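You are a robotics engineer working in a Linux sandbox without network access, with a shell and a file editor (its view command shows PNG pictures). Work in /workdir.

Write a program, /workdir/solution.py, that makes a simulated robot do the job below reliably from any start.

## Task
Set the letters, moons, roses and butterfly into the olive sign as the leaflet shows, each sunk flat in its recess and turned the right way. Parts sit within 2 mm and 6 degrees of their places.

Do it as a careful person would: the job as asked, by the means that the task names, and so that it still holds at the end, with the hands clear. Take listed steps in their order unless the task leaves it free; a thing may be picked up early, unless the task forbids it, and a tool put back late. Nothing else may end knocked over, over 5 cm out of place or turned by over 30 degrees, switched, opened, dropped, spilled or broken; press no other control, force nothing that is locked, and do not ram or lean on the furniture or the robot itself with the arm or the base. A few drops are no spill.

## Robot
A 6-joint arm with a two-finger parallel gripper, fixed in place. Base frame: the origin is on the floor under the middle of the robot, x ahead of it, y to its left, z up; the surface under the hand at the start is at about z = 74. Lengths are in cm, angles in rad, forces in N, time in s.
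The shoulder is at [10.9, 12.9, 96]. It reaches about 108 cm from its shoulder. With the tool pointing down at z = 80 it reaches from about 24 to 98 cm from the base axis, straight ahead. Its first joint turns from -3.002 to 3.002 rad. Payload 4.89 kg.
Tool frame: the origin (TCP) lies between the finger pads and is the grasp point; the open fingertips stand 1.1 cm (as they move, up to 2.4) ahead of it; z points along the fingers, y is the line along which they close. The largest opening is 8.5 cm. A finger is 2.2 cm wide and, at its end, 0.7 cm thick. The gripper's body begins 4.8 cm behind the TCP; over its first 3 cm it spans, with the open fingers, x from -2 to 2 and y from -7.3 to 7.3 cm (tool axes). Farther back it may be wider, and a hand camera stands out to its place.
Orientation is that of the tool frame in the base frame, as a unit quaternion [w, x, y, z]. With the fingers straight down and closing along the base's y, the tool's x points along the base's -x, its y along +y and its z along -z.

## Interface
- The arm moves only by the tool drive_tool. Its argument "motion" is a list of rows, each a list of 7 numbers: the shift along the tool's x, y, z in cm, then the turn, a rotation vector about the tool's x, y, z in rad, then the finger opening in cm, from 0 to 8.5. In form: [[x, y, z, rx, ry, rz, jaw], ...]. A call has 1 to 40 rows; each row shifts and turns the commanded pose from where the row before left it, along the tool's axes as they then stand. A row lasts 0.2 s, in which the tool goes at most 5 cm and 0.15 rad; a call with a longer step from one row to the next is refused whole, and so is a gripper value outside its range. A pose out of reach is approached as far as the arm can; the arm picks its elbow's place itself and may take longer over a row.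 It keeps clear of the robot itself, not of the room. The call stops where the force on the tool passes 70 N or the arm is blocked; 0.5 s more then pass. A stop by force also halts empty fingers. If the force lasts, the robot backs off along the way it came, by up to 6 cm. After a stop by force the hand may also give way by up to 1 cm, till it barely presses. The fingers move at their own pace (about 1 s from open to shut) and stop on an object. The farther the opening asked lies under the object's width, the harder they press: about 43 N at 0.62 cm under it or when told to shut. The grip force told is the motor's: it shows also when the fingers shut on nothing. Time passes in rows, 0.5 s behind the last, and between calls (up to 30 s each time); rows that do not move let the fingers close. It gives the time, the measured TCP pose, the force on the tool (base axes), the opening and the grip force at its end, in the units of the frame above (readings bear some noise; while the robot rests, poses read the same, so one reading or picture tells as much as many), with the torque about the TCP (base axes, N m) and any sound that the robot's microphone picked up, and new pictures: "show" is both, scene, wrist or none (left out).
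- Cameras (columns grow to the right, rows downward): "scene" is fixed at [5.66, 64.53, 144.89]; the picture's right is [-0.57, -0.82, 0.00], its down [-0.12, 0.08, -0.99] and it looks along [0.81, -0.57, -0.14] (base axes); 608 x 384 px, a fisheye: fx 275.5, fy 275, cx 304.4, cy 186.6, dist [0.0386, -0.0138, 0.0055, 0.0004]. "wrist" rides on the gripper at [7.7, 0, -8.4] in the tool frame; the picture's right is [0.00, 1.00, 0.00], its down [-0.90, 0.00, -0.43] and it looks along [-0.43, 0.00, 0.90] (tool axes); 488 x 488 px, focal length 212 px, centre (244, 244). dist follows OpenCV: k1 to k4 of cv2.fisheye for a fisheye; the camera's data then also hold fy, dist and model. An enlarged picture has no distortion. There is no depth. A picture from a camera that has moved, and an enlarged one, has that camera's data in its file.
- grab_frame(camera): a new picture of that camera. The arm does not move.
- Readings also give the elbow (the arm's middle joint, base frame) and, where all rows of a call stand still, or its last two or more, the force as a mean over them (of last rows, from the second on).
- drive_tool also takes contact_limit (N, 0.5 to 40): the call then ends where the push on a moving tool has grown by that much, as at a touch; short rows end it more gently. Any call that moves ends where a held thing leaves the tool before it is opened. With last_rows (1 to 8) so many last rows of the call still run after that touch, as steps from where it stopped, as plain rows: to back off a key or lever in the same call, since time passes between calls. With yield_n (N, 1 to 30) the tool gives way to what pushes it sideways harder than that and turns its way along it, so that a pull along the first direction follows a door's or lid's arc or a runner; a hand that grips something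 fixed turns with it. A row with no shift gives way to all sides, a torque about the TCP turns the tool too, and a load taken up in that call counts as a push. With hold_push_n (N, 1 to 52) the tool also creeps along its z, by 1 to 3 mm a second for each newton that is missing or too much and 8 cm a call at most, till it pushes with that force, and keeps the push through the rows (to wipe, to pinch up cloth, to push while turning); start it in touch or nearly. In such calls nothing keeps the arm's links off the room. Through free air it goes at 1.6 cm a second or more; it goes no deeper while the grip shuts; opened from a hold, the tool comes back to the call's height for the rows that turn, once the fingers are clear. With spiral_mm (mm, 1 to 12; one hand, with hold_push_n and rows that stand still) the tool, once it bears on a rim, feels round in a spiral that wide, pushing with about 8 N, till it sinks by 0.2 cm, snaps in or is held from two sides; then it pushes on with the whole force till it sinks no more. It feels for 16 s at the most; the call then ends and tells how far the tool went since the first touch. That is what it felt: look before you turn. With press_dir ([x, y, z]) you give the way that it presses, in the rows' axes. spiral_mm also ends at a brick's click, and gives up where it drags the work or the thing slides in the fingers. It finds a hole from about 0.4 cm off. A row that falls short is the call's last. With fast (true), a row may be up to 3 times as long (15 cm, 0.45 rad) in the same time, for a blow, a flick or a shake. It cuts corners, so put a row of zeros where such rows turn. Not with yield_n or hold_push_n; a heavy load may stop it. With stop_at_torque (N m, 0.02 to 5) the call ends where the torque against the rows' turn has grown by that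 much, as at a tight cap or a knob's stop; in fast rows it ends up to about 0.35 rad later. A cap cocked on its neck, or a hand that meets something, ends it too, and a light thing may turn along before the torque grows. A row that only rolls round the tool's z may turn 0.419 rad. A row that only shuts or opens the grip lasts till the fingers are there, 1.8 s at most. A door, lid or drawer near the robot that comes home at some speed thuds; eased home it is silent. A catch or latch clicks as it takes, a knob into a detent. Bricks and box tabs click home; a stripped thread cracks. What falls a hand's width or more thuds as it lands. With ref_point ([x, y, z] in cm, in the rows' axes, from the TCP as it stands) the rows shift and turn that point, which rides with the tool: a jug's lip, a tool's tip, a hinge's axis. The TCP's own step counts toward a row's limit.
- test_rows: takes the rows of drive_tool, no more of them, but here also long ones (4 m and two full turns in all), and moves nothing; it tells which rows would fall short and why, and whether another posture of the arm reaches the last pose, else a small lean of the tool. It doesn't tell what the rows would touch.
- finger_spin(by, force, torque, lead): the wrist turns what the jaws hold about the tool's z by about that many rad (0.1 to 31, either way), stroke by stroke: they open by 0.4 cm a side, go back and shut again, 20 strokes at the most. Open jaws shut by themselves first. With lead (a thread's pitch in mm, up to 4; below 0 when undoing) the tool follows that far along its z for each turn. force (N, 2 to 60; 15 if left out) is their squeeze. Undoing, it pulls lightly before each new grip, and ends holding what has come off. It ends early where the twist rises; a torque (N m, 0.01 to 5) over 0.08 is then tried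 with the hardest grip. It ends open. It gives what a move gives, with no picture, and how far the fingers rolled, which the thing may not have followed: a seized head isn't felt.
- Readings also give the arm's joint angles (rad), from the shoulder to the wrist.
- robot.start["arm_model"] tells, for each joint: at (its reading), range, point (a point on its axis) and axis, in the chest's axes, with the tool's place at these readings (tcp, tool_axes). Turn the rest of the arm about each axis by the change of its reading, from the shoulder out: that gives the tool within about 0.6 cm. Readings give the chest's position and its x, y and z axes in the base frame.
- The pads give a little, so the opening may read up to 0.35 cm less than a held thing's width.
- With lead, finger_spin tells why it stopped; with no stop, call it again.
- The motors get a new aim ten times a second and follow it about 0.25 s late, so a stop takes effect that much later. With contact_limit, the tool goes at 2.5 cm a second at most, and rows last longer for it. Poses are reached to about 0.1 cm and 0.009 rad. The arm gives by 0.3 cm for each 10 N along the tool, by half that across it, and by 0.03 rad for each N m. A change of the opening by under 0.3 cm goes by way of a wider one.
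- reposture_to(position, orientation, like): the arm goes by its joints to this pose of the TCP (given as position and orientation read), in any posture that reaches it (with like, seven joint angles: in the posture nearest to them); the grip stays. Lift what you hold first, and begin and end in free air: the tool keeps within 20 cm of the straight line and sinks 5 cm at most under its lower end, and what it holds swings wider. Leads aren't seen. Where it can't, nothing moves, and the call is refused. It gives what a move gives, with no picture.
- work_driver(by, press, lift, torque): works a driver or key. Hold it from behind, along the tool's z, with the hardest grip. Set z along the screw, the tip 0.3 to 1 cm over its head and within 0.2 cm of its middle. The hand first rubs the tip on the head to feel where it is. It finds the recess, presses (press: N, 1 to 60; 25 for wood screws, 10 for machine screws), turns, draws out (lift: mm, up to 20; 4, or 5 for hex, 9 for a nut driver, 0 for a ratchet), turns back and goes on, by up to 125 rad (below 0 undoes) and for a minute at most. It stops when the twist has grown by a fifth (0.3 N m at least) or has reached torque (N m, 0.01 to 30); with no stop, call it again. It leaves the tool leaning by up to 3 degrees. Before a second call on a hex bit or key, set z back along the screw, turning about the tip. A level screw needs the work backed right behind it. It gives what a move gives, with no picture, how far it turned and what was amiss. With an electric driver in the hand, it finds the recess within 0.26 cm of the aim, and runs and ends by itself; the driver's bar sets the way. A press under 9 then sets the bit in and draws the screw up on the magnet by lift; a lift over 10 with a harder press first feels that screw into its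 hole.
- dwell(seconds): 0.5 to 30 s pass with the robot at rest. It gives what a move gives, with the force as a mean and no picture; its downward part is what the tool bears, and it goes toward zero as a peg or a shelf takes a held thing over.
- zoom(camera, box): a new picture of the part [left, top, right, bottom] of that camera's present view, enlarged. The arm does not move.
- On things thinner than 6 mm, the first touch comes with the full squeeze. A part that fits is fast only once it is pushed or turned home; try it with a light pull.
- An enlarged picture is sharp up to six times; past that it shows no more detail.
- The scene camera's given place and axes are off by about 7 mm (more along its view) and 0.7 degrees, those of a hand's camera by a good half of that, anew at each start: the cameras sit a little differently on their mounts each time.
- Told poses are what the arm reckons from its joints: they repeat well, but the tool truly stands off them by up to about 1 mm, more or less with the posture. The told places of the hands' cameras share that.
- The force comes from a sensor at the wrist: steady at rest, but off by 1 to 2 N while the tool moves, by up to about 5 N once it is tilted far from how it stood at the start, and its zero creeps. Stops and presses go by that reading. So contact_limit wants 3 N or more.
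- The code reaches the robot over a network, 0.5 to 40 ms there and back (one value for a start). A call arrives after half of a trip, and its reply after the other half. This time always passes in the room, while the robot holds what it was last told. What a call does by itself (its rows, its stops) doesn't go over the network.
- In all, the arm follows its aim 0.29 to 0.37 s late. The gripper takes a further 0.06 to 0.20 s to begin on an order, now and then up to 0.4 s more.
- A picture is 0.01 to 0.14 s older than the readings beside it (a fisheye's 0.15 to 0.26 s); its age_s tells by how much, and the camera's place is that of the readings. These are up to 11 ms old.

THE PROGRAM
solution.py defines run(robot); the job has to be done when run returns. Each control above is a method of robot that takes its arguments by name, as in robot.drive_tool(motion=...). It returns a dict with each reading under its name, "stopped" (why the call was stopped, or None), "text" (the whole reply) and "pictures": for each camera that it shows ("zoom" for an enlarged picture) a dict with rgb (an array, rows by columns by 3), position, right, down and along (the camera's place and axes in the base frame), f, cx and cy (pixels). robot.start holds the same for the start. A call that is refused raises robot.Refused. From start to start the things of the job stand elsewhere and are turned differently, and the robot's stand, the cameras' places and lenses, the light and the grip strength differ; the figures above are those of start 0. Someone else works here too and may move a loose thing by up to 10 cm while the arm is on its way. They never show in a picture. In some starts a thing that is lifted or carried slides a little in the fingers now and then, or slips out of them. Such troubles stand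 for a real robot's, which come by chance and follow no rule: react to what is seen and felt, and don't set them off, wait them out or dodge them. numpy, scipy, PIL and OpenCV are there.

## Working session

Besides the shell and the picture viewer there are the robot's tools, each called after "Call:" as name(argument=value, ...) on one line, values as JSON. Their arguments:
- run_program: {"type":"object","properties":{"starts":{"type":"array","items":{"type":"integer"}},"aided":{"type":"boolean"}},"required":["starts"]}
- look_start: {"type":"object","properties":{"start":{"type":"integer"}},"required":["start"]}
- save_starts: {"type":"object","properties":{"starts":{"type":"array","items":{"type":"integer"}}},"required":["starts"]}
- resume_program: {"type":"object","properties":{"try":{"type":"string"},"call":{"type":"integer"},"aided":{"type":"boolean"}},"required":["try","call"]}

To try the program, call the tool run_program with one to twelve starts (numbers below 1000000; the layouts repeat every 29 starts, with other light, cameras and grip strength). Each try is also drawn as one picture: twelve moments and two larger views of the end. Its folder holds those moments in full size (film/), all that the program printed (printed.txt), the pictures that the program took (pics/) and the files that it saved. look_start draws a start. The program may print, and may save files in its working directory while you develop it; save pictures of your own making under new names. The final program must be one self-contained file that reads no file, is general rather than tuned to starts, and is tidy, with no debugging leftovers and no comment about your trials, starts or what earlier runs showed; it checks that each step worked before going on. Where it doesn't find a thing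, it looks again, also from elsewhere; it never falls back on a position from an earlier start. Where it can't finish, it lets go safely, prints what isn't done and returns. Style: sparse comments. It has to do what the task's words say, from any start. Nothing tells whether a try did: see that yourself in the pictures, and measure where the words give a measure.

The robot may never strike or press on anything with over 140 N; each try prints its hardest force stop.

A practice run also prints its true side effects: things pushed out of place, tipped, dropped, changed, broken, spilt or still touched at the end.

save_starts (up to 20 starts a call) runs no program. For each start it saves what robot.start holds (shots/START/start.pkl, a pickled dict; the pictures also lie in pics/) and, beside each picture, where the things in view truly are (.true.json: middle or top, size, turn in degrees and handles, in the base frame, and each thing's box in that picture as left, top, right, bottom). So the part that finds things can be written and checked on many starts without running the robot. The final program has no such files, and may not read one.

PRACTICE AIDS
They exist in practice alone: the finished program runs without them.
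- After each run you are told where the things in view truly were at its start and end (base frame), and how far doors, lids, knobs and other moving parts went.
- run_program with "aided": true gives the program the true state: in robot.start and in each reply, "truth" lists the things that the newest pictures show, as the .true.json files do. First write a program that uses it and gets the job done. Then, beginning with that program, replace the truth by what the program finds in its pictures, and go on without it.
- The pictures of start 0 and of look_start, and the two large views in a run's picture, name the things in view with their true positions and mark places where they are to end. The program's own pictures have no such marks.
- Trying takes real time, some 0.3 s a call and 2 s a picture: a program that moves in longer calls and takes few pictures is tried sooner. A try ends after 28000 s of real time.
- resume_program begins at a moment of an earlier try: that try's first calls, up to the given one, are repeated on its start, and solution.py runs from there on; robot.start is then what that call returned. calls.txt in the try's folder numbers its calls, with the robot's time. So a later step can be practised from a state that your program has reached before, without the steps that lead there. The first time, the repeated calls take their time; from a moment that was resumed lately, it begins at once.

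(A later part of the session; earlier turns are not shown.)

Call:
run_program(starts=[116,117,118,119,120,121,122,123,124,125,126,127], aided=true)

```text
start 116: the program ran to its end; ended at 820 s after 375 calls; force stops 0; side effects: none; picture: runs/016_start116/film.png
truly, at the start (base frame, cm): letter f tile middle [50.1, -13.6, 74.6], turned -13.0 degrees; letter a tile middle [78.0, -17.5, 75.7], turned 108.0 degrees; letter e tile middle [62.9, 40.8, 75.7], turned 176.0 degrees; letter r tile middle [50.9, 41.3, 74.6], turned 82.0 degrees; letter i tile middle [78.1, 30.3, 75.7], turned -58.0 degrees; letter e tile middle [67.3, -3.7, 75.7], turned -161.0 degrees; letter t tile middle [66.8, -20.3, 75.3], turned -179.0 degrees; letter o tile middle [80.0, -11.5, 75.7], turned -31.0 degrees; letter n tile middle [99.8, 40.4, 74.6], turned -60.0 degrees; letter i tile middle [86.0, 37.5, 75.7], turned 16.0 degrees; letter c tile middle [91.3, 48.2, 74.6], turned -3.0 degrees; letter s tile middle [56.9, 35.4, 75.7], turned 87.0 degrees; crescent moon middle [73.7, 37.6, 75.7], turned -94.0 degrees; half moon middle [53.4, 22.6, 75.2], turned 146.0 degrees; full moon middle [71.7, -13.1, 75.7], turned 157.0 degrees; half moon middle [68.5, 32.2, 75.7], turned 123.0 degrees
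truly, at the end (base frame, cm): letter f tile middle [72.7, 23.4, 76.7], turned -89.0 degrees; letter a tile middle [72.8, 19.5, 76.7], turned -89.0 degrees; letter e tile middle [72.8, 15.6, 76.7], turned -89.0 degrees; letter r tile middle [72.9, 11.7, 76.7], turned -89.0 degrees; letter i tile middle [62.9, 11.5, 76.7], turned -89.0 degrees; letter e tile middle [73.1, 3.9, 76.7], turned -89.0 degrees; letter t tile middle [62.7, 23.2, 76.7], turned -89.0 degrees; letter o tile middle [62.8, 19.3, 76.7], turned 91.0 degrees; letter n tile middle [62.8, 15.4, 76.7], turned 91.0 degrees; letter i tile middle [73.0, 7.8, 76.7], turned 91.0 degrees; letter c tile middle [63.0, 7.6, 76.7], turned -89.0 degrees; letter s tile middle [63.0, 3.7, 76.7], turned -89.0 degrees; crescent moon middle [67.7, 23.1, 76.7], turned -88.0 degrees; half moon middle [67.9, 8.7, 76.7], turned 93.0 degrees; full moon middle [67.8, 13.5, 76.7], turned 143.0 degrees; half moon middle [67.8, 18.3, 76.7], turned -89.0 degrees
All parts are set in.
sim 820s real 1045s cpu 35s views 106

start 117: the program ran to its end; ended at 958 s after 475 calls; force stops 0; side effects: none; picture: runs/016_start117/film.png
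truly, at the start (base frame, cm): letter f tile middle [47.0, 32.2, 75.7], turned 137.0 degrees; letter e tile middle [5.4, 55.6, 74.6], turned 64.0 degrees; letter r tile middle [20.9, 42.3, 74.6], turned -65.0 degrees; letter i tile middle [5.6, 62.8, 75.2], turned -45.0 degrees; letter e tile middle [61.9, 51.3, 75.7], turned 33.0 degrees; letter t tile middle [29.0, 43.3, 75.7], turned -108.0 degrees; letter o tile middle [51.8, 43.7, 75.7], turned 134.0 degrees; letter n tile middle [14.6, 52.9, 75.3], turned 49.0 degrees; letter c tile middle [16.6, 63.9, 75.7], turned -56.0 degrees; letter s tile middle [27.3, 74.7, 75.7], turned -177.0 degrees; crescent moon middle [19.2, 77.6, 75.7], turned -149.0 degrees; half moon middle [12.0, 67.7, 75.7], turned -151.0 degrees; full moon middle [60.7, 42.1, 75.7], turned -136.0 degrees; half moon middle [21.2, 66.0, 75.7], turned -46.0 degrees; rose boss middle [35.9, 36.3, 75.7], turned 120.0 degrees; butterfly tile middle [73.1, 49.5, 74.6], turned 91.0 degrees
truly, at the end (base frame, cm): letter f tile middle [31.1, 64.1, 76.7], turned -43.0 degrees; letter a tile middle [34.0, 61.4, 76.7], turned -43.0 degrees; letter e tile middle [45.4, 50.8, 76.7], turned -44.0 degrees; letter r tile middle [39.7, 56.1, 76.7], turned -43.0 degrees; letter i tile middle [32.9, 48.9, 76.7], turned 137.0 degrees; letter e tile middle [36.9, 58.8, 76.7], turned -43.0 degrees; letter t tile middle [24.3, 56.8, 76.7], turned -43.0 degrees; letter o tile middle [27.2, 54.1, 76.7], turned 137.0 degrees; letter n tile middle [30.0, 51.5, 76.7], turned 137.0 degrees; letter i tile middle [42.6, 53.5, 76.7], turned -43.0 degrees; letter c tile middle [35.7, 46.2, 76.7], turned -43.0 degrees; letter s tile middle [38.6, 43.4, 76.7], turned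 -43.0 degrees; crescent moon middle [27.9, 60.3, 76.7], turned -43.0 degrees; half moon middle [31.4, 57.1, 76.7], turned -40.0 degrees; full moon middle [34.9, 53.8, 76.7], turned -135.0 degrees; half moon middle [38.4, 50.5, 76.7], turned 138.0 degrees
[388s v50] TROUBLE 10 half: the part is gone (None)
[666s v94] TROUBLE 14 T: the part lies otherwise than thought (None)
[727s v103] TROUBLE 15 O: the part slipped out (stopped in row 27: the held thing left the tool; the commanded pose is)
All parts are set in.
sim 958s real 1210s cpu 42s views 144

start 118: the program ran to its end; ended at 974 s after 481 calls; force stops 0; side effects: none; picture: runs/016_start118/film.png
truly, at the start (base frame, cm): letter f tile middle [68.9, 35.2, 75.7], turned -5.0 degrees; letter a tile middle [66.5, 29.3, 75.3], turned -148.0 degrees; letter e tile middle [42.2, 40.5, 74.6], turned 116.0 degrees; letter r tile middle [19.5, 60.3, 74.6], turned -103.0 degrees; letter i tile middle [23.9, 74.8, 75.7], turned -1.0 degrees; letter e tile middle [67.0, 51.7, 75.7], turned -35.0 degrees; letter t tile middle [71.6, 63.8, 75.7], turned 140.0 degrees; letter o tile middle [77.9, 43.6, 75.7], turned 21.0 degrees; letter n tile middle [32.8, 59.5, 75.7], turned -165.0 degrees; letter i tile middle [39.4, 75.9, 75.7], turned 84.0 degrees; letter c tile middle [37.8, 54.9, 75.7], turned 37.0 degrees; letter s tile middle [37.0, 86.3, 75.7], turned -24.0 degrees; crescent moon middle [34.9, 80.7, 75.7], turned 134.0 degrees; half moon middle [30.3, 44.1, 74.6], turned -93.0 degrees; full moon middle [70.2, 48.2, 75.7], turned -38.0 degrees; half moon middle [32.2, 70.7, 75.7], turned -176.0 degrees
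truly, at the end (base frame, cm): letter f tile middle [45.5, 71.2, 76.7], turned -45.0 degrees; letter a tile middle [48.3, 68.5, 76.7], turned -45.0 degrees; letter e tile middle [51.1, 65.8, 76.7], turned -45.0 degrees; letter r tile middle [53.8, 63.0, 76.7], turned -44.0 degrees; letter i tile middle [46.8, 55.8, 76.7], turned 135.0 degrees; letter e tile middle [59.4, 57.5, 76.7], turned -45.0 degrees; letter t tile middle [38.5, 64.1, 76.7], turned -45.0 degrees; letter o tile middle [41.3, 61.4, 76.7], turned -45.0 degrees; letter n tile middle [44.0, 58.6, 76.7], turned -45.0 degrees; letter i tile middle [56.6, 60.3, 76.7], turned 135.0 degrees; letter c tile middle [49.6, 53.2, 76.7], turned -45.0 degrees; letter s tile middle [52.4, 50.3, 76.7], turned -45.0 degrees; crescent moon middle [42.1, 67.6, 76.7], turned -45.0 degrees; half moon middle [52.4, 57.5, 76.7], turned 137.0 degrees; full moon middle [49.0, 60.8, 76.7], turned 105.0 degrees; half moon middle [45.5, 64.2, 76.7], turned -45.0 degrees
[415s v57] TROUBLE 8 E: the part slipped out (stopped in row 7: the force on the tool changed by as much as was aske)
[596s v82] TROUBLE 14 T: the part lies otherwise than thought (None)
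[612s v86] TROUBLE 14 T: the part lies otherwise than thought (None)
[760s v103] TROUBLE 17 I: the part slipped out (stopped in row 10: the held thing left the tool; the commanded pose is)
All parts are set in.
sim 974s real 1227s cpu 51s views 151

start 119: the program ran to its end; ended at 918 s after 498 calls; force stops 0; side effects: none; picture: runs/016_start119/film.png
truly, at the start (base frame, cm): letter f tile middle [85.7, -46.5, 75.7], turned -89.0 degrees; letter a tile middle [61.9, -40.4, 75.7], turned 21.0 degrees; letter e tile middle [77.6, 14.7, 75.7], turned 160.0 degrees; letter r tile middle [62.2, 7.8, 75.7], turned 89.0 degrees; letter i tile middle [92.4, 23.6, 74.6], turned 138.0 degrees; letter e tile middle [66.7, -39.6, 75.7], turned -180.0 degrees; letter t tile middle [63.5, -48.7, 75.7], turned -82.0 degrees; letter o tile middle [51.6, -40.9, 74.6], turned 151.0 degrees; letter n tile middle [92.6, 15.6, 75.3], turned -100.0 degrees; letter i tile middle [87.1, 6.3, 75.7], turned -127.0 degrees; letter c tile middle [44.9, 3.7, 74.6], turned 47.0 degrees; letter s tile middle [82.2, 0.2, 75.7], turned 12.0 degrees; crescent moon middle [79.6, 6.1, 75.7], turned 48.0 degrees; half moon middle [53.0, -12.3, 74.6], turned -81.0 degrees; full moon middle [76.6, -45.4, 75.7], turned 116.0 degrees; half moon middle [67.1, 2.0, 75.7], turned -171.0 degrees
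truly, at the end (base frame, cm): letter f tile middle [77.5, -6.8, 76.7], turned -89.0 degrees; letter a tile middle [77.6, -10.7, 76.7], turned -89.0 degrees; letter e tile middle [77.9, -26.3, 76.7], turned -89.0 degrees; letter r tile middle [77.7, -18.4, 76.7], turned -89.0 degrees; letter i tile middle [67.7, -18.6, 76.7], turned 91.0 degrees; letter e tile middle [77.6, -14.6, 76.7], turned -89.0 degrees; letter t tile middle [67.5, -7.0, 76.7], turned -89.0 degrees; letter o tile middle [67.5, -10.9, 76.7], turned 91.0 degrees; letter n tile middle [67.6, -14.8, 76.7], turned 91.0 degrees; letter i tile middle [77.8, -22.4, 76.7], turned -89.0 degrees; letter c tile middle [67.7, -22.6, 76.7], turned -89.0 degrees; letter s tile middle [67.8, -26.5, 76.7], turned -89.0 degrees; crescent moon middle [72.4, -7.1, 76.7], turned -89.0 degrees; half moon middle [72.5, -11.8, 76.7], turned -89.0 degrees; full moon middle [72.7, -16.7, 76.7], turned 138.0 degrees; half moon middle [72.8, -21.4, 76.7], turned 92.0 degrees
[392s v61] TROUBLE 10 half: the part slipped out (stopped in row 18: the held thing left the tool; the commanded pose is)
[539s v81] TROUBLE 14 T: the part lies otherwise than thought (None)
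Not done: rose, rose
sim 918s real 1227s cpu 124s views 182

start 120: the program ran to its end; ended at 784 s after 384 calls; force stops 0; side effects: none; picture: runs/016_start120/film.png
truly, at the start (base frame, cm): letter f tile middle [68.6, 30.1, 75.7], turned -170.0 degrees; letter a tile middle [54.9, 23.1, 75.7], turned 169.0 degrees; letter e tile middle [36.6, 36.3, 74.6], turned -79.0 degrees; letter r tile middle [20.3, 43.4, 74.6], turned -93.0 degrees; letter i tile middle [56.4, 64.7, 75.7], turned -91.0 degrees; letter e tile middle [68.0, 51.9, 75.7], turned 42.0 degrees; letter t tile middle [78.9, 45.8, 75.2], turned 2.0 degrees; letter o tile middle [61.9, 21.9, 75.7], turned -82.0 degrees; letter n tile middle [12.7, 63.6, 75.5], turned 157.0 degrees; letter i tile middle [43.0, 86.4, 74.6], turned 163.0 degrees; letter c tile middle [23.2, 67.7, 75.7], turned 42.0 degrees; letter s tile middle [13.2, 45.5, 74.6], turned 133.0 degrees; crescent moon middle [33.4, 75.5, 75.7], turned -14.0 degrees; half moon middle [23.6, 59.3, 75.7], turned 44.0 degrees; full moon middle [63.4, 39.3, 75.7], turned 137.0 degrees; half moon middle [26.7, 63.1, 75.7], turned 29.0 degrees
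truly, at the end (base frame, cm): letter f tile middle [42.0, 60.6, 76.7], turned -44.0 degrees; letter a tile middle [44.8, 57.9, 76.7], turned -44.0 degrees; letter e tile middle [55.9, 47.0, 76.7], turned -44.0 degrees; letter r tile middle [50.3, 52.4, 76.7], turned -44.0 degrees; letter i tile middle [53.1, 49.7, 76.7], turned 136.0 degrees; letter e tile middle [47.6, 55.1, 76.7], turned -44.0 degrees; letter t tile middle [35.0, 53.5, 76.7], turned -44.0 degrees; letter o tile middle [37.8, 50.7, 76.7], turned 136.0 degrees; letter n tile middle [40.6, 48.0, 76.7], turned -44.0 degrees; letter i tile middle [43.4, 45.2, 76.7], turned -45.0 degrees; letter c tile middle [46.1, 42.5, 76.7], turned -44.0 degrees; letter s tile middle [49.0, 39.8, 76.7], turned -45.0 degrees; crescent moon middle [38.6, 56.9, 76.7], turned -43.0 degrees; half moon middle [42.0, 53.6, 76.7], turned -44.0 degrees; full moon middle [45.5, 50.2, 76.7], turned -156.0 degrees; half moon middle [48.9, 46.8, 76.7], turned 137.0 degrees
[521s v71] TROUBLE 14 T: the part is gone (None)
[708s v91] TROUBLE 18 C: the part slipped out (stopped in row 7: the held thing left the tool; the commanded pose is )
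All parts are set in.
sim 784s real 999s cpu 35s views 113

start 121: the program ran to its end; ended at 780 s after 354 calls; force stops 0; side effects: none; picture: runs/016_start121/film.png
truly, at the start (base frame, cm): letter f tile middle [70.1, 40.9, 75.7], turned -99.0 degrees; letter a tile middle [63.8, 50.5, 75.7], turned -17.0 degrees; letter e tile middle [23.9, 70.3, 75.7], turned -68.0 degrees; letter r tile middle [27.4, 84.9, 75.7], turned -104.0 degrees; letter i tile middle [8.8, 65.7, 75.3], turned -137.0 degrees; letter e tile middle [63.8, 57.8, 75.7], turned 134.0 degrees; letter t tile middle [54.5, 42.6, 75.7], turned 98.0 degrees; letter n tile middle [19.4, 51.6, 74.6], turned -94.0 degrees; letter i tile middle [31.5, 46.7, 75.7], turned -119.0 degrees; letter c tile middle [38.8, 82.6, 75.7], turned -136.0 degrees; letter s tile middle [29.4, 77.6, 75.7], turned 167.0 degrees; crescent moon middle [22.9, 80.3, 75.7], turned -38.0 degrees; half moon middle [15.9, 59.1, 75.2], turned 142.0 degrees; full moon middle [61.2, 41.4, 75.7], turned 103.0 degrees; half moon middle [28.3, 66.0, 75.7], turned -46.0 degrees; crescent moon middle [48.2, 32.1, 75.7], turned -57.0 degrees
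truly, at the end (base frame, cm): letter f tile middle [38.4, 64.2, 76.7], turned -44.0 degrees; letter a tile middle [41.2, 61.5, 76.7], turned -44.0 degrees; letter e tile middle [52.4, 50.6, 76.7], turned -44.0 degrees; letter r tile middle [46.8, 56.0, 76.7], turned -44.0 degrees; letter i tile middle [39.8, 48.8, 76.7], turned -44.0 degrees; letter e tile middle [44.0, 58.8, 76.7], turned -44.0 degrees; letter t tile middle [31.4, 57.0, 76.7], turned -44.0 degrees; letter o tile middle [34.2, 54.3, 76.7], turned -44.0 degrees; letter n tile middle [37.0, 51.6, 76.7], turned -44.0 degrees; letter i tile middle [49.6, 53.3, 76.7], turned -44.0 degrees; letter c tile middle [42.6, 46.0, 76.7], turned -44.0 degrees; letter s tile middle [45.4, 43.3, 76.7], turned -44.0 degrees; crescent moon middle [48.8, 47.1, 76.7], turned 137.0 degrees; half moon middle [45.3, 50.4, 76.7], turned 136.0 degrees; full moon middle [41.9, 53.8, 76.7], turned -2.0 degrees; half moon middle [38.5, 57.1, 76.7], turned -44.0 degrees
[145s v20] TROUBLE 2 rose: the part is gone (None)
[271s v36] TROUBLE 6 R: the part lies otherwise than thought (None)
[629s v74] TROUBLE 17 I: the part lies otherwise than thought (None)
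All parts are set in.
sim 780s real 1048s cpu 31s views 104

start 122: the program ran to its end; ended at 730 s after 325 calls; force stops 0; side effects: none; picture: runs/016_start122/film.png
truly, at the start (base frame, cm): letter f tile middle [52.8, -13.4, 74.6], turned -18.0 degrees; letter a tile middle [73.2, -11.7, 75.7], turned 98.0 degrees; letter e tile middle [55.6, 24.2, 75.7], turned 174.0 degrees; letter r tile middle [88.0, 59.6, 74.6], turned 11.0 degrees; letter i tile middle [47.7, 54.0, 74.6], turned -118.0 degrees; letter e tile middle [70.4, -2.9, 75.7], turned 95.0 degrees; letter t tile middle [46.6, 11.7, 74.6], turned -77.0 degrees; letter o tile middle [72.6, 1.6, 75.7], turned 159.0 degrees; letter n tile middle [44.6, 33.7, 74.6], turned -105.0 degrees; letter i tile middle [71.4, 35.5, 75.7], turned -16.0 degrees; letter c tile middle [39.5, 39.1, 74.6], turned 116.0 degrees; letter s tile middle [83.8, 48.9, 75.7], turned 27.0 degrees; crescent moon middle [78.2, 39.9, 75.7], turned 164.0 degrees; half moon middle [55.6, 29.6, 75.7], turned 114.0 degrees; full moon middle [80.9, -11.6, 75.7], turned -66.0 degrees; half moon middle [66.7, 36.7, 75.7], turned -91.0 degrees
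truly, at the end (base frame, cm): letter f tile middle [72.5, 28.3, 76.7], turned -89.0 degrees; letter a tile middle [72.5, 24.4, 76.7], turned -89.0 degrees; letter e tile middle [72.6, 20.5, 76.7], turned -89.0 degrees; letter r tile middle [72.7, 16.6, 76.7], turned -89.0 degrees; letter i tile middle [62.6, 16.5, 76.7], turned 91.0 degrees; letter e tile middle [72.8, 8.8, 76.7], turned -89.0 degrees; letter t tile middle [62.5, 28.1, 76.7], turned -89.0 degrees; letter o tile middle [62.5, 24.2, 76.7], turned -89.0 degrees; letter n tile middle [62.6, 20.3, 76.7], turned -89.0 degrees; letter i tile middle [72.7, 12.7, 76.7], turned -89.0 degrees; letter c tile middle [62.7, 12.6, 76.7], turned -89.0 degrees; letter s tile middle [62.7, 8.7, 76.7], turned -89.0 degrees; crescent moon middle [67.8, 8.9, 76.7], turned 90.0 degrees; half moon middle [67.7, 13.7, 76.7], turned 91.0 degrees; full moon middle [67.6, 18.5, 76.7], turned 145.0 degrees; half moon middle [67.6, 23.2, 76.7], turned -88.0 degrees
[561s v60] TROUBLE 15 O: the part is gone (None)
All parts are set in.
sim 730s real 949s cpu 20s views 91

start 123: the program ran to its end; ended at 684 s after 338 calls; force stops 0; side effects: none; picture: runs/016_start123/film.png
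truly, at the start (base frame, cm): letter f tile middle [50.1, 34.4, 75.7], turned 133.0 degrees; letter a tile middle [35.1, 37.0, 74.6], turned -144.0 degrees; letter e tile middle [32.9, 82.7, 75.7], turned -15.0 degrees; letter r tile middle [16.5, 79.5, 75.7], turned 17.0 degrees; letter i tile middle [13.0, 64.2, 75.7], turned 129.0 degrees; letter e tile middle [51.3, 69.7, 75.7], turned -12.0 degrees; letter t tile middle [64.1, 41.2, 75.7], turned 57.0 degrees; letter o tile middle [62.9, 55.4, 75.7], turned 89.0 degrees; letter n tile middle [22.1, 55.2, 75.7], turned 158.0 degrees; letter i tile middle [7.2, 71.5, 75.7], turned 66.0 degrees; letter c tile middle [29.6, 86.5, 75.7], turned -61.0 degrees; letter s tile middle [24.3, 83.8, 75.7], turned -78.0 degrees; crescent moon middle [26.8, 75.0, 75.7], turned 39.0 degrees; half moon middle [19.8, 64.6, 75.7], turned -53.0 degrees; full moon middle [68.7, 43.1, 75.7], turned 137.0 degrees; half moon middle [24.7, 69.6, 75.7], turned -46.0 degrees
truly, at the end (base frame, cm): letter f tile middle [34.9, 67.7, 76.7], turned -44.0 degrees; letter a tile middle [37.7, 65.0, 76.7], turned -44.0 degrees; letter e tile middle [49.0, 54.2, 76.7], turned -44.0 degrees; letter r tile middle [43.4, 59.6, 76.7], turned -44.0 degrees; letter i tile middle [36.4, 52.3, 76.7], turned 136.0 degrees; letter e tile middle [40.5, 62.3, 76.7], turned -44.0 degrees; letter t tile middle [27.9, 60.5, 76.7], turned -44.0 degrees; letter o tile middle [30.8, 57.8, 76.7], turned -44.0 degrees; letter n tile middle [33.6, 55.1, 76.7], turned -44.0 degrees; letter i tile middle [46.2, 56.9, 76.7], turned 136.0 degrees; letter c tile middle [39.2, 49.6, 76.7], turned -44.0 degrees; letter s tile middle [42.0, 47.0, 76.7], turned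 -45.0 degrees; crescent moon middle [45.4, 50.7, 76.7], turned 136.0 degrees; half moon middle [41.9, 54.0, 76.7], turned 139.0 degrees; full moon middle [38.5, 57.3, 76.7], turned 118.0 degrees; half moon middle [35.0, 60.6, 76.7], turned -44.0 degrees
All parts are set in.
sim 684s real 993s cpu 27s views 98

start 124: the program ran to its end; ended at 764 s after 362 calls; force stops 0; side effects: none; picture: runs/016_start124/film.png
truly, at the start (base frame, cm): letter f tile middle [32.4, -98.1, 75.4], turned -137.0 degrees; letter a tile middle [11.7, -64.2, 74.6], turned -112.0 degrees; letter e tile middle [25.1, -47.9, 74.6], turned 141.0 degrees; letter r tile middle [42.8, -42.5, 75.7], turned 62.0 degrees; letter i tile middle [78.8, -55.6, 74.6], turned -85.0 degrees; letter e tile middle [39.3, -87.3, 75.7], turned -164.0 degrees; letter t tile middle [50.3, -77.6, 75.7], turned -126.0 degrees; letter o tile middle [23.3, -54.6, 74.6], turned -30.0 degrees; letter n tile middle [64.2, -58.8, 75.7], turned 135.0 degrees; letter i tile middle [46.6, -81.5, 75.7], turned -55.0 degrees; letter c tile middle [82.2, -61.0, 74.6], turned 1.0 degrees; letter s tile middle [50.8, -39.4, 75.7], turned -61.0 degrees; crescent moon middle [65.0, -43.3, 75.7], turned -37.0 degrees; half moon middle [33.5, -43.6, 74.6], turned -102.0 degrees; full moon middle [34.3, -83.8, 75.7], turned 58.0 degrees; half moon middle [55.9, -45.5, 75.7], turned -140.0 degrees
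truly, at the end (base frame, cm): letter f tile middle [50.1, -59.7, 76.7], turned -135.0 degrees; letter a tile middle [47.4, -62.4, 76.7], turned -135.0 degrees; letter e tile middle [36.3, -73.4, 76.7], turned -135.0 degrees; letter r tile middle [41.8, -67.9, 76.7], turned -135.0 degrees; letter i tile middle [34.7, -60.8, 76.7], turned -135.0 degrees; letter e tile middle [44.6, -65.2, 76.7], turned -135.0 degrees; letter t tile middle [43.1, -52.5, 76.7], turned -135.0 degrees; letter o tile middle [40.3, -55.3, 76.7], turned 45.0 degrees; letter n tile middle [37.6, -58.0, 76.7], turned 45.0 degrees; letter i tile middle [39.0, -70.6, 76.7], turned 45.0 degrees; letter c tile middle [32.0, -63.5, 76.7], turned -135.0 degrees; letter s tile middle [29.3, -66.3, 76.7], turned -135.0 degrees; crescent moon middle [46.5, -56.2, 76.7], turned -135.0 degrees; half moon middle [36.3, -66.4, 76.7], turned 47.0 degrees; full moon middle [39.7, -63.0, 76.7], turned -147.0 degrees; half moon middle [43.1, -59.6, 76.7], turned -134.0 degrees
[254s v36] TROUBLE 6 R: the part lies otherwise than thought (None)
All parts are set in.
sim 764s real 985s cpu 29s views 106

start 125: the program ran to its end; ended at 838 s after 407 calls; force stops 0; side effects: none; picture: runs/016_start125/film.png
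truly, at the start (base frame, cm): letter f tile middle [102.9, -25.9, 74.6], turned -1.0 degrees; letter a tile middle [59.8, -28.8, 75.7], turned -141.0 degrees; letter e tile middle [90.5, 15.3, 75.7], turned 45.0 degrees; letter r tile middle [59.8, 28.9, 75.7], turned 159.0 degrees; letter i tile middle [79.5, 27.2, 75.7], turned -154.0 degrees; letter e tile middle [68.2, -22.2, 75.7], turned -58.0 degrees; letter t tile middle [77.6, -13.2, 75.7], turned -31.0 degrees; letter o tile middle [49.9, -14.1, 74.6], turned -116.0 degrees; letter n tile middle [99.7, 27.7, 74.6], turned -80.0 degrees; letter i tile middle [57.4, 17.6, 74.6], turned 8.0 degrees; letter c tile middle [66.7, 22.8, 75.7], turned -84.0 degrees; letter s tile middle [92.3, 42.2, 74.6], turned -98.0 degrees; crescent moon middle [78.6, 33.5, 75.7], turned 93.0 degrees; half moon middle [51.4, 23.7, 74.6], turned 59.0 degrees; full moon middle [79.9, -18.9, 75.7], turned -126.0 degrees; half moon middle [71.7, 21.7, 75.7], turned -91.0 degrees
truly, at the end (base frame, cm): letter f tile middle [77.6, 13.2, 76.7], turned -89.0 degrees; letter a tile middle [77.6, 9.4, 76.7], turned -89.0 degrees; letter e tile middle [77.7, 5.4, 76.7], turned -89.0 degrees; letter r tile middle [77.7, 1.6, 76.7], turned -89.0 degrees; letter i tile middle [77.8, -2.3, 76.7], turned -89.0 degrees; letter e tile middle [77.9, -6.2, 76.7], turned -89.0 degrees; letter t tile middle [67.6, 13.1, 76.7], turned -89.0 degrees; letter o tile middle [67.6, 9.2, 76.7], turned 91.0 degrees; letter n tile middle [67.7, 5.3, 76.7], turned -89.0 degrees; letter i tile middle [67.8, 1.4, 76.7], turned -89.0 degrees; letter c tile middle [67.8, -2.6, 76.7], turned -89.0 degrees; letter s tile middle [67.9, -6.4, 76.7],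 turned -89.0 degrees; crescent moon middle [72.9, -6.2, 76.7], turned 92.0 degrees; half moon middle [72.8, -1.4, 76.7], turned 91.0 degrees; full moon middle [72.7, 3.4, 76.7], turned -104.0 degrees; half moon middle [72.6, 8.2, 76.7], turned -89.0 degrees
[134s v21] TROUBLE 2 rose: the part lies otherwise than thought (None)
[139s v23] TROUBLE 2 rose: the part lies otherwise than thought (None)
[142s v25] TROUBLE 2 rose: the part lies otherwise than thought (None)
[649s v82] TROUBLE 16 N: the part sits badly in the fingers (None)
All parts are set in.
sim 838s real 1114s cpu 32s views 113

start 126: the program ran to its end; ended at 730 s after 344 calls; force stops 0; side effects: none; picture: runs/016_start126/film.png
truly, at the start (base frame, cm): letter f tile middle [63.1, 24.5, 75.7], turned 179.0 degrees; letter a tile middle [60.7, 38.3, 75.7], turned -114.0 degrees; letter e tile middle [42.2, 82.4, 74.6], turned 175.0 degrees; letter r tile middle [12.1, 41.5, 74.6], turned 87.0 degrees; letter i tile middle [12.7, 54.7, 74.6], turned 53.0 degrees; letter e tile middle [71.6, 37.1, 75.7], turned 142.0 degrees; letter t tile middle [40.8, 30.6, 75.7], turned -115.0 degrees; letter o tile middle [33.4, 23.8, 74.6], turned 122.0 degrees; letter n tile middle [46.5, 67.4, 75.7], turned 180.0 degrees; letter c tile middle [13.8, 62.4, 75.7], turned -101.0 degrees; letter s tile middle [33.4, 80.5, 75.7], turned -170.0 degrees; crescent moon middle [35.4, 68.6, 75.7], turned -70.0 degrees; half moon middle [22.2, 46.3, 75.3], turned -89.0 degrees; full moon middle [67.4, 40.4, 75.7], turned 49.0 degrees; half moon middle [33.0, 61.4, 75.7], turned -128.0 degrees; crescent moon middle [48.6, 23.8, 75.7], turned -62.0 degrees
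truly, at the end (base frame, cm): letter f tile middle [38.4, 57.0, 76.7], turned -44.0 degrees; letter a tile middle [41.2, 54.3, 76.7], turned -44.0 degrees; letter e tile middle [52.4, 43.4, 76.7], turned -44.0 degrees; letter r tile middle [46.8, 48.9, 76.7], turned -44.0 degrees; letter i tile middle [49.6, 46.2, 76.7], turned -44.0 degrees; letter e tile middle [44.0, 51.6, 76.7], turned -44.0 degrees; letter t tile middle [31.4, 49.8, 76.7], turned -44.0 degrees; letter o tile middle [34.2, 47.1, 76.7], turned 136.0 degrees; letter n tile middle [37.0, 44.4, 76.7], turned 136.0 degrees; letter i tile middle [39.8, 41.7, 76.7], turned 136.0 degrees; letter c tile middle [42.6, 39.0, 76.7], turned -44.0 degrees; letter s tile middle [45.4, 36.3, 76.7], turned -44.0 degrees; crescent moon middle [48.8, 39.9, 76.7], turned 136.0 degrees; half moon middle [45.4, 43.3, 76.7], turned 134.0 degrees; full moon middle [41.9, 46.6, 76.7], turned -83.0 degrees; half moon middle [38.4, 50.0, 76.7], turned -45.0 degrees
All parts are set in.
sim 730s real 973s cpu 26s views 100

start 127: the program ran to its end; ended at 854 s after 429 calls; force stops 0; side effects: none; picture: runs/016_start127/film.png
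truly, at the start (base frame, cm): letter e tile middle [25.3, 81.9, 75.7], turned 22.0 degrees; letter e tile middle [31.0, 33.3, 74.6], turned -18.0 degrees; letter n tile middle [16.0, 69.3, 75.7], turned 180.0 degrees; letter c tile middle [8.0, 46.7, 74.6], turned -35.0 degrees; letter s tile middle [8.6, 69.6, 75.3], turned 124.0 degrees; half moon middle [22.4, 53.7, 75.4], turned -98.0 degrees; crescent moon middle [49.2, 32.4, 75.7], turned 174.0 degrees; rose boss middle [33.4, 38.7, 74.6], turned -179.0 degrees; butterfly tile middle [55.9, 29.1, 75.7], turned 43.0 degrees
truly, at the end (base frame, cm): letter f tile middle [38.3, 64.2, 76.7], turned -44.0 degrees; letter a tile middle [41.1, 61.5, 76.7], turned -44.0 degrees; letter e tile middle [43.9, 58.8, 76.7], turned -44.0 degrees; letter r tile middle [46.7, 56.1, 76.7], turned -44.0 degrees; letter i tile middle [49.5, 53.4, 76.7], turned -44.0 degrees; letter e tile middle [52.3, 50.7, 76.7], turned -44.0 degrees; letter t tile middle [31.3, 57.1, 76.7], turned -44.0 degrees; letter o tile middle [34.2, 54.3, 76.7], turned -44.0 degrees; letter n tile middle [36.9, 51.6, 76.7], turned -44.0 degrees; letter i tile middle [39.8, 48.9, 76.7], turned -44.0 degrees; letter c tile middle [42.6, 46.2, 76.7], turned -44.0 degrees; letter s tile middle [45.3, 43.5, 76.7], turned -44.0 degrees; crescent moon middle [48.7, 47.2, 76.7], turned 137.0 degrees; half moon middle [45.3, 50.5, 76.7], turned 134.0 degrees; full moon middle [41.8, 53.8, 76.7], turned -123.0 degrees; half moon middle [38.3, 57.2, 76.7], turned -44.0 degrees
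[519s v64] TROUBLE 14 T: no clear way (None)
[722s v91] TROUBLE 19 tile: the part lies otherwise than thought (None)
[761s v96] TROUBLE 19 S: the part slipped out (stopped in row 9: the held thing left the tool; the commanded pose is )
All parts are set in.
sim 854s real 1122s cpu 36s views 132
```

```bash
cd /workdir; grep -v "^\S* \S* chk\|  sign\|ins " runs/016_start119/notes.txt | cut -c1-200 | head -120
```

```text
[59s v13] survey missing {} extra {'tile': 1}
[64s v14] pick 0 butterfly at [-2.5 17.4 -0.8] tilt 0 yaw 3.0 direct True lean 0
[80s v16] 1 no room at [24.  31.5 -1.8] tilt 0
[88s v17] study rose [24.  31.5 -1.8] -> rose [24.   31.56 -1.85] tilt 0 fit 0.91 n 1
[88s v17] 1 no room at [24.  31.6 -1.8] tilt 0
[90s v18] study rose [24.  31.6 -1.8] -> rose [24.   31.51 -1.84] tilt 0 fit 0.92 n 1
[90s v18] 1 no room at [24.  31.5 -1.8] tilt 0
[93s v19] study rose [24.  31.5 -1.8] -> rose [23.99 31.53 -1.85] tilt 0 fit 0.91 n 1
[93s v19] 1 no room at [24.  31.5 -1.8] tilt 0
[96s v20] study rose [24.  31.5 -1.8] -> rose [24.   31.53 -1.85] tilt 0 fit 0.91 n 1
[96s v20] 1 no room at [24.  31.5 -1.8] tilt 0
[99s v21] study rose [24.  31.5 -1.8] -> rose [24.   31.53 -1.85] tilt 0 fit 0.91 n 1
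[99s v21] 1 no room at [24.  31.5 -1.8] tilt 0
[101s v22] study rose [24.  31.5 -1.8] -> rose [24.   31.53 -1.85] tilt 0 fit 0.91 n 1
[101s v22] 1 no room at [24.  31.5 -1.8] tilt 0
[104s v23] study rose [24.  31.5 -1.8] -> rose [23.99 31.53 -1.85] tilt 0 fit 0.91 n 1
[104s v23] 1 no room at [24.  31.5 -1.8] tilt 0
[107s v24] study rose [24.  31.5 -1.8] -> rose [23.99 31.53 -1.85] tilt 0 fit 0.91 n 1
[107s v24] 1 no room at [24.  31.5 -1.8] tilt 0
[110s v25] study rose [24.  31.5 -1.8] -> rose [24.   31.53 -1.85] tilt 0 fit 0.91 n 1
[110s v25] 1 no room at [24.  31.5 -1.8] tilt 0
[112s v26] study rose [24.  31.5 -1.8] -> rose [24.   31.53 -1.85] tilt 0 fit 0.91 n 1
[112s v26] 2 no room at [24.  31.5 -1.8] tilt 0
[115s v27] study rose [24.  31.5 -1.8] -> rose [24.   31.53 -1.85] tilt 0 fit 0.91 n 1
[115s v27] 2 no room at [24.  31.5 -1.8] tilt 0
[118s v28] study rose [24.  31.5 -1.8] -> rose [24.   31.53 -1.85] tilt 0 fit 0.91 n 1
[118s v28] 2 no room at [24.  31.5 -1.8] tilt 0
[121s v29] study rose [24.  31.5 -1.8] -> rose [23.99 31.53 -1.85] tilt 0 fit 0.91 n 1
[121s v29] 2 no room at [24.  31.5 -1.8] tilt 0
[124s v30] study rose [24.  31.5 -1.8] -> rose [23.99 31.53 -1.84] tilt 0 fit 0.90 n 1
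[124s v30] 2 no room at [24.  31.5 -1.8] tilt 0
[127s v31] study rose [24.  31.5 -1.8] -> rose [24.   31.53 -1.85] tilt 0 fit 0.91 n 1
[127s v31] 2 no room at [24.  31.5 -1.8] tilt 0
[129s v32] study rose [24.  31.5 -1.8] -> rose [24.   31.53 -1.85] tilt 0 fit 0.91 n 1
[129s v32] 2 no room at [24.  31.5 -1.8] tilt 0
[132s v33] study rose [24.  31.5 -1.8] -> rose [23.99 31.53 -1.85] tilt 0 fit 0.91 n 1
[132s v33] 2 no room at [24.  31.5 -1.8] tilt 0
[135s v34] study rose [24.  31.5 -1.8] -> rose [24.   31.53 -1.85] tilt 0 fit 0.90 n 1
[135s v34] 2 no room at [24.  31.5 -1.8] tilt 0
[138s v35] study rose [24.  31.5 -1.8] -> rose [23.99 31.53 -1.85] tilt 0 fit 0.91 n 1
[138s v35] 2 no room at [24.  31.5 -1.8] tilt 0
[140s v36] study rose [24.  31.5 -1.8] -> rose [24.   31.53 -1.85] tilt 0 fit 0.91 n 1
[142s v37] pick 3 F at [29.9 13.1 -0.7] tilt 0 yaw 0.8 direct True lean 7
[173s v40] pick 4 A at [ 23.9 -10.7  -0.7] tilt 0 yaw 110.7 direct True lean 0
[203s v43] pick 5 E at [23.1 -6.  -0.7] tilt 0 yaw -90.0 direct True lean 0
[232s v46] pick 6 R at [-24.2 -10.6  -0.7] tilt 0 yaw 179.4 direct True lean 0
[265s v49] pick 7 I at [-22.9  14.3  -0.7] tilt 0 yaw -37.1 direct True lean 0
[292s v52] pick 8 E at [-31.2   4.8  -0.7] tilt 0 yaw -109.6 direct False lean 0
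[307s v53] study E [-27.    0.   -0.8] -> E [-27.01   0.06  -0.73] tilt 0 fit 0.93 n 1
[310s v54] pick 8 E at [-27.    0.1  -0.7] tilt 0 yaw -120.2 direct True lean 0
[345s v57] study crescent [-22.4   6.7  -0.3] -> crescent [-22.59   6.83  -0.76] tilt 0 fit 0.94 n 1
[347s v58] pick 9 crescent at [-22.6   6.8  -0.8] tilt 0 yaw 138.4 direct True lean 0
[382s v61] pick 10 half at [-18.5  -5.7  -0.8] tilt 0 yaw -80.9 direct True lean 0
[392s v61] TROUBLE 10 half: the part slipped out (stopped in row 18: the held thing left the tool; the commanded pose is)
[400s v63] pick 10 half at [ -4.1 -19.7  -1.9] tilt 0 yaw 9.3 direct True lean 0
[421s v66] pick 11 full at [28.9  4.  -0.8] tilt 0 yaw 143.8 direct True lean 0
[454s v72] study moon [-14.8  -8.3   0.1] -> half [-14.74  -8.37   0.07] tilt 90 fit 0.83 n 3
[457s v73] pick 12 half at [-14.7  -8.4   0.1] tilt 90 yaw 96.7 direct False lean 20
[474s v74] study half [-21.   -6.    0.1] -> half [-20.25  -5.88  -0.76] tilt 0 fit 0.96 n 1
[475s v75] pick 12 half at [-20.3  -5.9  -0.8] tilt 0 yaw 33.9 direct True lean 0
[508s v78] pick 13 crescent at [ 11.2 -18.2  -1.9] tilt 0 yaw 117.5 direct True lean 0
[539s v81] TROUBLE 14 T: the part lies otherwise than thought (None)
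[560s v86] study tile [ -6.2 -41.   -1.2] -> none
[564s v87] study tile [31.8 -9.2 -0.7] -> T [32.2  -9.06 -0.74] tilt 0 fit 0.93 n 1
[567s v88] pick 14 T at [32.2 -9.1 -0.7] tilt 0 yaw 7.8 direct True lean 0
[597s v91] pick 15 O at [ 24.5 -21.   -1.9] tilt 0 yaw 60.7 direct True lean 0
[628s v95] study N [-32.2  19.6  -1. ] -> N [-32.06  19.95  -1.22] tilt 30 fit 0.84 n 2
[634s v96] pick 16 N at [-32.1  19.9  -1.3] tilt 30 yaw 171.8 direct False lean 0
[650s v97] study N [-27.   12.   -0.4] -> N [-27.01  11.75  -0.73] tilt 0 fit 0.88 n 1
[654s v98] pick 16 N at [-27.   11.7  -0.7] tilt 0 yaw -179.5 direct True lean 0
[688s v101] pick 17 I at [-40.1  19.6  -1.9] tilt 0 yaw 48.3 direct True lean 0
[715s v104] pick 18 C at [-20.1 -27.9  -1.9] tilt 0 yaw 137.2 direct True lean 0
[747s v107] pick 19 S at [-16.7   9.4  -0.7] tilt 0 yaw 101.5 direct True lean 0
[788s v121] study O [-5.7 -5.2  0.1] -> O [-5.58 -5.18  0.23] tilt 0 fit 0.86 n 2
[788s v121] 1 no room at [24.  31.5 -1.8] tilt 0
[796s v122] study rose [24.  31.5 -1.8] -> rose [23.99 31.54 -1.85] tilt 0 fit 0.92 n 1
[796s v122] 1 no room at [24.  31.5 -1.8] tilt 0
[799s v123] study rose [24.  31.5 -1.8] -> rose [23.99 31.54 -1.84] tilt 0 fit 0.92 n 1
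[799s v123] 1 no room at [24.  31.5 -1.8] tilt 0
[802s v124] study rose [24.  31.5 -1.8] -> rose [23.99 31.54 -1.85] tilt 0 fit 0.91 n 1
[802s v124] 1 no room at [24.  31.5 -1.8] tilt 0
[805s v125] study rose [24.  31.5 -1.8] -> rose [23.99 31.54 -1.84] tilt 0 fit 0.91 n 1
[805s v125] 1 no room at [24.  31.5 -1.8] tilt 0
[808s v126] study rose [24.  31.5 -1.8] -> rose [23.99 31.54 -1.84] tilt 0 fit 0.92 n 1
[808s v126] 1 no room at [24.  31.5 -1.8] tilt 0
[811s v127] study rose [24.  31.5 -1.8] -> rose [23.99 31.54 -1.85] tilt 0 fit 0.92 n 1
[811s v127] 1 no room at [24.  31.5 -1.8] tilt 0
[814s v128] study rose [24.  31.5 -1.8] -> rose [23.99 31.54 -1.84] tilt 0 fit 0.91 n 1
[814s v128] 1 no room at [24.  31.5 -1.8] tilt 0
[817s v129] study rose [24.  31.5 -1.8] -> rose [23.99 31.54 -1.84] tilt 0 fit 0.90 n 1
[817s v129] 1 no room at [24.  31.5 -1.8] tilt 0
[820s v130] study rose [24.  31.5 -1.8] -> rose [23.99 31.54 -1.85] tilt 0 fit 0.92 n 1
[820s v130] 1 no room at [24.  31.5 -1.8] tilt 0
[823s v131] study rose [24.  31.5 -1.8] -> rose [23.99 31.53 -1.84] tilt 0 fit 0.91 n 1
[823s v131] 2 no room at [24.  31.5 -1.8] tilt 0
[826s v132] study rose [24.  31.5 -1.8] -> rose [23.99 31.54 -1.85] tilt 0 fit 0.91 n 1
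[826s v132] 2 no room at [24.  31.5 -1.8] tilt 0
[829s v133] study rose [24.  31.5 -1.8] -> rose [23.99 31.54 -1.85] tilt 0 fit 0.92 n 1
[829s v133] 2 no room at [24.  31.5 -1.8] tilt 0
[832s v134] study rose [24.  31.5 -1.8] -> rose [23.99 31.54 -1.84] tilt 0 fit 0.91 n 1
[832s v134] 2 no room at [24.  31.5 -1.8] tilt 0
[834s v135] study rose [24.  31.5 -1.8] -> rose [23.99 31.54 -1.84] tilt 0 fit 0.92 n 1
[834s v135] 2 no room at [24.  31.5 -1.8] tilt 0
[837s v136] study rose [24.  31.5 -1.8] -> rose [23.99 31.54 -1.85] tilt 0 fit 0.92 n 1
[837s v136] 2 no room at [24.  31.5 -1.8] tilt 0
[840s v137] study rose [24.  31.5 -1.8] -> rose [23.99 31.53 -1.84] tilt 0 fit 0.92 n 1
[840s v137] 2 no room at [24.  31.5 -1.8] tilt 0
[843s v138] study rose [24.  31.5 -1.8] -> rose [23.99 31.53 -1.84] tilt 0 fit 0.92 n 1
[843s v138] 2 no room at [24.  31.5 -1.8] tilt 0
[845s v139] study rose [24.  31.5 -1.8] -> rose [23.99 31.54 -1.85] tilt 0 fit 0.92 n 1
[845s v139] 2 no room at [24.  31.5 -1.8] tilt 0
[848s v140] study rose [24.  31.5 -1.8] -> rose [23.99 31.54 -1.84] tilt 0 fit 0.91 n 1
[848s v140] 2 no room at [24.  31.5 -1.8] tilt 0
[851s v141] study rose [24.  31.5 -1.8] -> rose [23.99 31.54 -1.85] tilt 0 fit 0.91 n 1
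[856s v151] 1 no room at [24.  31.5 -1.8] tilt 0
[860s v152] study rose [24.  31.5 -1.8] -> rose [24.   31.55 -1.85] tilt 0 fit 0.91 n 1
[860s v152] 1 no room at [24.  31.6 -1.8] tilt 0
[863s v153] study rose [24.  31.6 -1.8] -> rose [23.99 31.55 -1.85] tilt 0 fit 0.91 n 1
[863s v153] 1 no room at [24.  31.5 -1.8] tilt 0
[866s v154] study rose [24.  31.5 -1.8] -> rose [23.99 31.55 -1.85] tilt 0 fit 0.91 n 1
```

View /workdir/runs/016_start119/film.png

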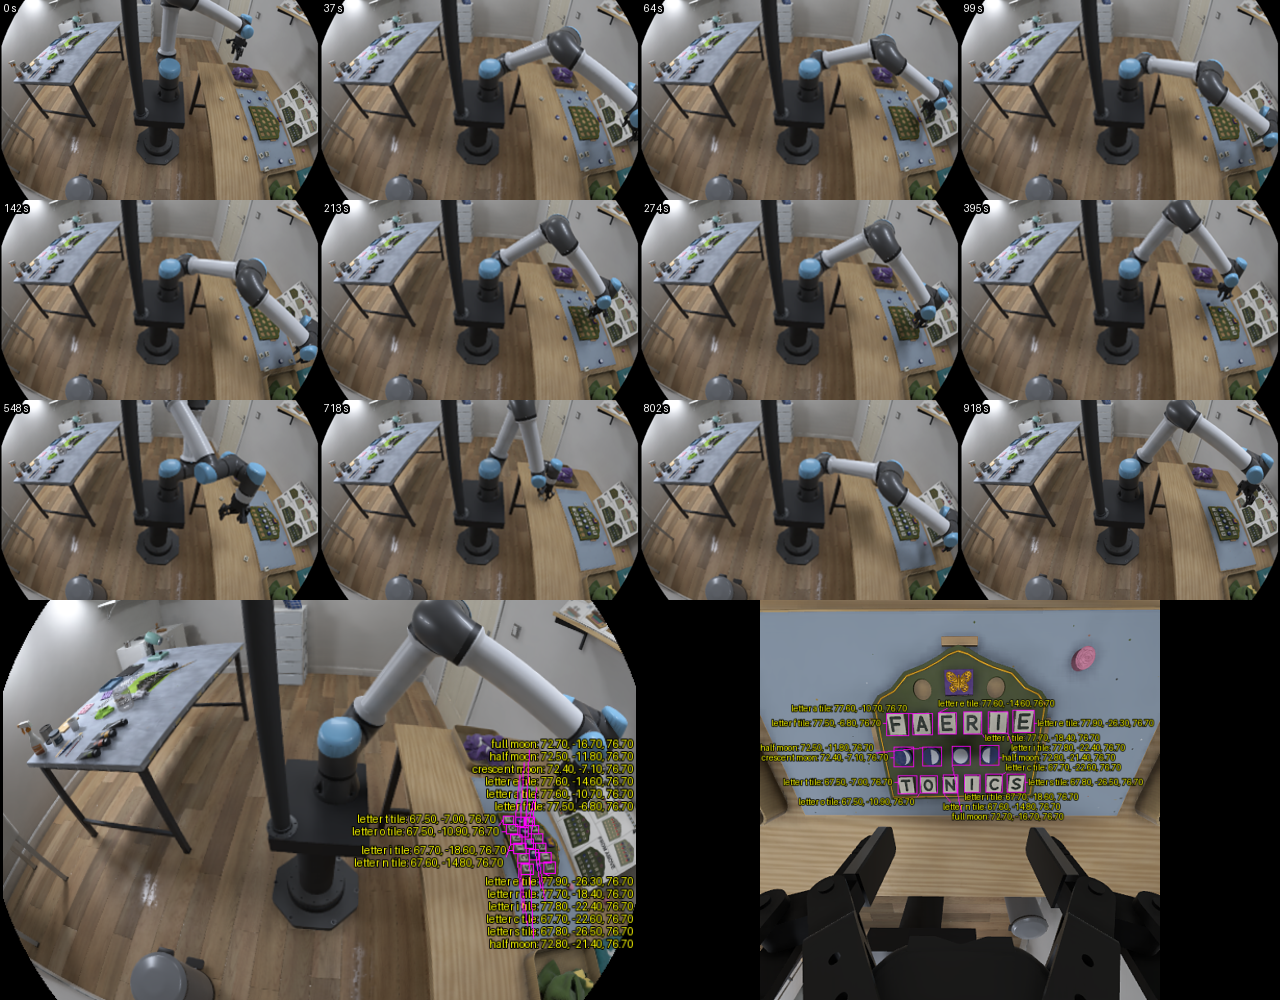

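```bash
cd /workdir; cat dev/t37.py; cat dev/t38.py; cat dev/lv.py; python dev/lv.py 016_start119 16 3 4 5 6 7 8 9 10 11 12
```

```text
from t36 import *
def load(name):
    L=runlog(name); r=R(); r.start=L['start']; arm=Arm(r); arm.bench=L['bench']; return arm
if __name__=='__main__':
    arm=load('015_start13'); print(arm.base)
    p=Part('C',pose((-24.1,34.6,-1.85),rot_z(-45*DEG)))
    skin=apply(p.pose,p.shape.skin); top=p.at+.65*UP
    yaw, toward, lean = grid(range(0, 360, 15), range(0, 360, 15), (24,30,36,42,48,54,60)).T * DEG
    Rr = tool_axes(yaw, lean[:, None] * np.c_[np.cos(toward), np.sin(toward), 0 * toward])
    tips = finger_points(0) @ Rr.swapaxes(1, 2); low = tips[..., 2:] < tips[..., 2:].min(1, keepdims=True) + 0.15
    tools = pose(top - np.sum(tips * low, 1) / low.sum(1), Rr); sp=leeway(arm,tools,0,0,[])
    print((sp>0).sum(),[(round(yaw[k]/DEG),round(toward[k]/DEG),round(lean[k]/DEG),round(sp[k],1)) for k in np.argsort(-sp+.1*lean)[:8]])
    rng=np.random.default_rng(0)
    for kind in ('R','full','butterfly','rose'):
      for at in ((-12,-21),(24,5),(-28,25)):
        p=Part(kind,pose((*at,0),rot_z(rng.uniform(0,7))@DOWN)); out=f'{kind} {at}:'
        for _ in range(4):
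            p=Part(kind,resting(p.shape,p.pose,p.at+99*UP)); g=plan_grasp(arm,p,next(i for i,(k,_) in enumerate(PLACES) if k==kind),[],[])
            if g is None: out+=' NONE'; break
            out+=f' [{tier(p,g)} slant {180-tilt(p.pose@g.in_part)/DEG:.0f}->{180-tilt(g.goal@g.in_part)/DEG:.0f} tilt {tilt(g.goal)/DEG:.0f}]'
            if g.direct: break
            t=tilt(g.goal)/DEG; want=(0 if t<60 else 90 if t<120 else 180); z=g.goal[:3,2]; ax=unit(np.cross(UP,z))
            p=Part(kind,pose(g.goal[:3,3],rot(ax*(want-t)*DEG)@g.goal[:3,:3]))
        print(out)
from t37 import *
rng=np.random.default_rng(0)
for name in ('015_start13','015_start0'):
    arm=load(name); C=Counter(); out=''
    pts=[(-24.1,34.6),(-26.8,32.2)]+[rng.uniform((-45,-36),(45,38)) for _ in range(400)]
    n=0
    for at in pts:
        at=np.array([*at,-1.]); 
        if nearest(FURNITURE,at-1.3*UP)<2 or nearest(FURNITURE,at-1.3*UP)>7 and arm.posture(pose(at+3*UP,DOWN))[0]>5: continue
        p=Part('C',pose(at,rot_z(rng.uniform(0,7)))); p=Part('C',resting(p.shape,p.pose,p.at+99*UP)); t0=time.time()
        if distance(GROUND[1][:-2],p.at)<2 and p.at[2]<-1: continue
        g=plan_grasp(arm,p,18,[],[]); r=tier(p,g)
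        if g is None:
            d=plan_drag(arm,p,[]); r='drag' if d else 'NONE'
            out+=f' {at[:2].round()}:{d[1][:2].round() if d else "NONE"}'+(f'({time.time()-t0:.0f}s)' if time.time()-t0>4 else '')
        C[r]+=1
    print(name,C,out.replace('.',''))
from ds import *
def runlog(name):
    L=pickle.load(open(glob.glob(f'/workdir/runs/{name}*/log.pkl')[0],'rb'))
    return L
def getview(L,k):
    d=L['views'][k]; v=unpack(d); v.white=d['white']; v.told=d['told']; v.clear=np.float32(np.unpackbits(d['clear'])[:488*488].reshape(488,488)); v.d=d
    return v
def show(L,ks,out='/workdir/dev/m1.png',cols=4,scale=1,raw=False,last=False):
    ims=[]
    for k in ks:
        v=getview(L,k); ps=[Part(a,T,0,f) for a,T,f in v.d['parts']]
        im=draw(v,[] if raw else ps[-1:] if last else ps); cv2.putText(im,f"{k} {v.d['tag'][:44]}",(4,16),0,.55,(255,255,255),3); cv2.putText(im,f"{k} {v.d['tag'][:44]}",(4,16),0,.55,(0,0,0),1)
        if not raw: cv2.drawContours(im,cv2.findContours(np.uint8(v.clear<.5),0,1)[0],-1,(0,255,255),1)
        ims.append(im)
    mont(ims,out,cols,scale)
if __name__=='__main__':
    L=runlog(sys.argv[1]); ks=[]
    for a in sys.argv[2:]:
        if a[0].isdigit(): ks+=list(range(int(a.split('-')[0]),int(a.split('-')[-1])+1))
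    ks=[k for k in ks if k<len(L['views'])]
    cols=4 if len(ks)<=12 else 6 if len(ks)<=24 else 8
    show(L,ks,cols=cols,scale={4:.85,6:.62,8:.48}[cols],raw='raw' in sys.argv,last='last' in sys.argv)
```

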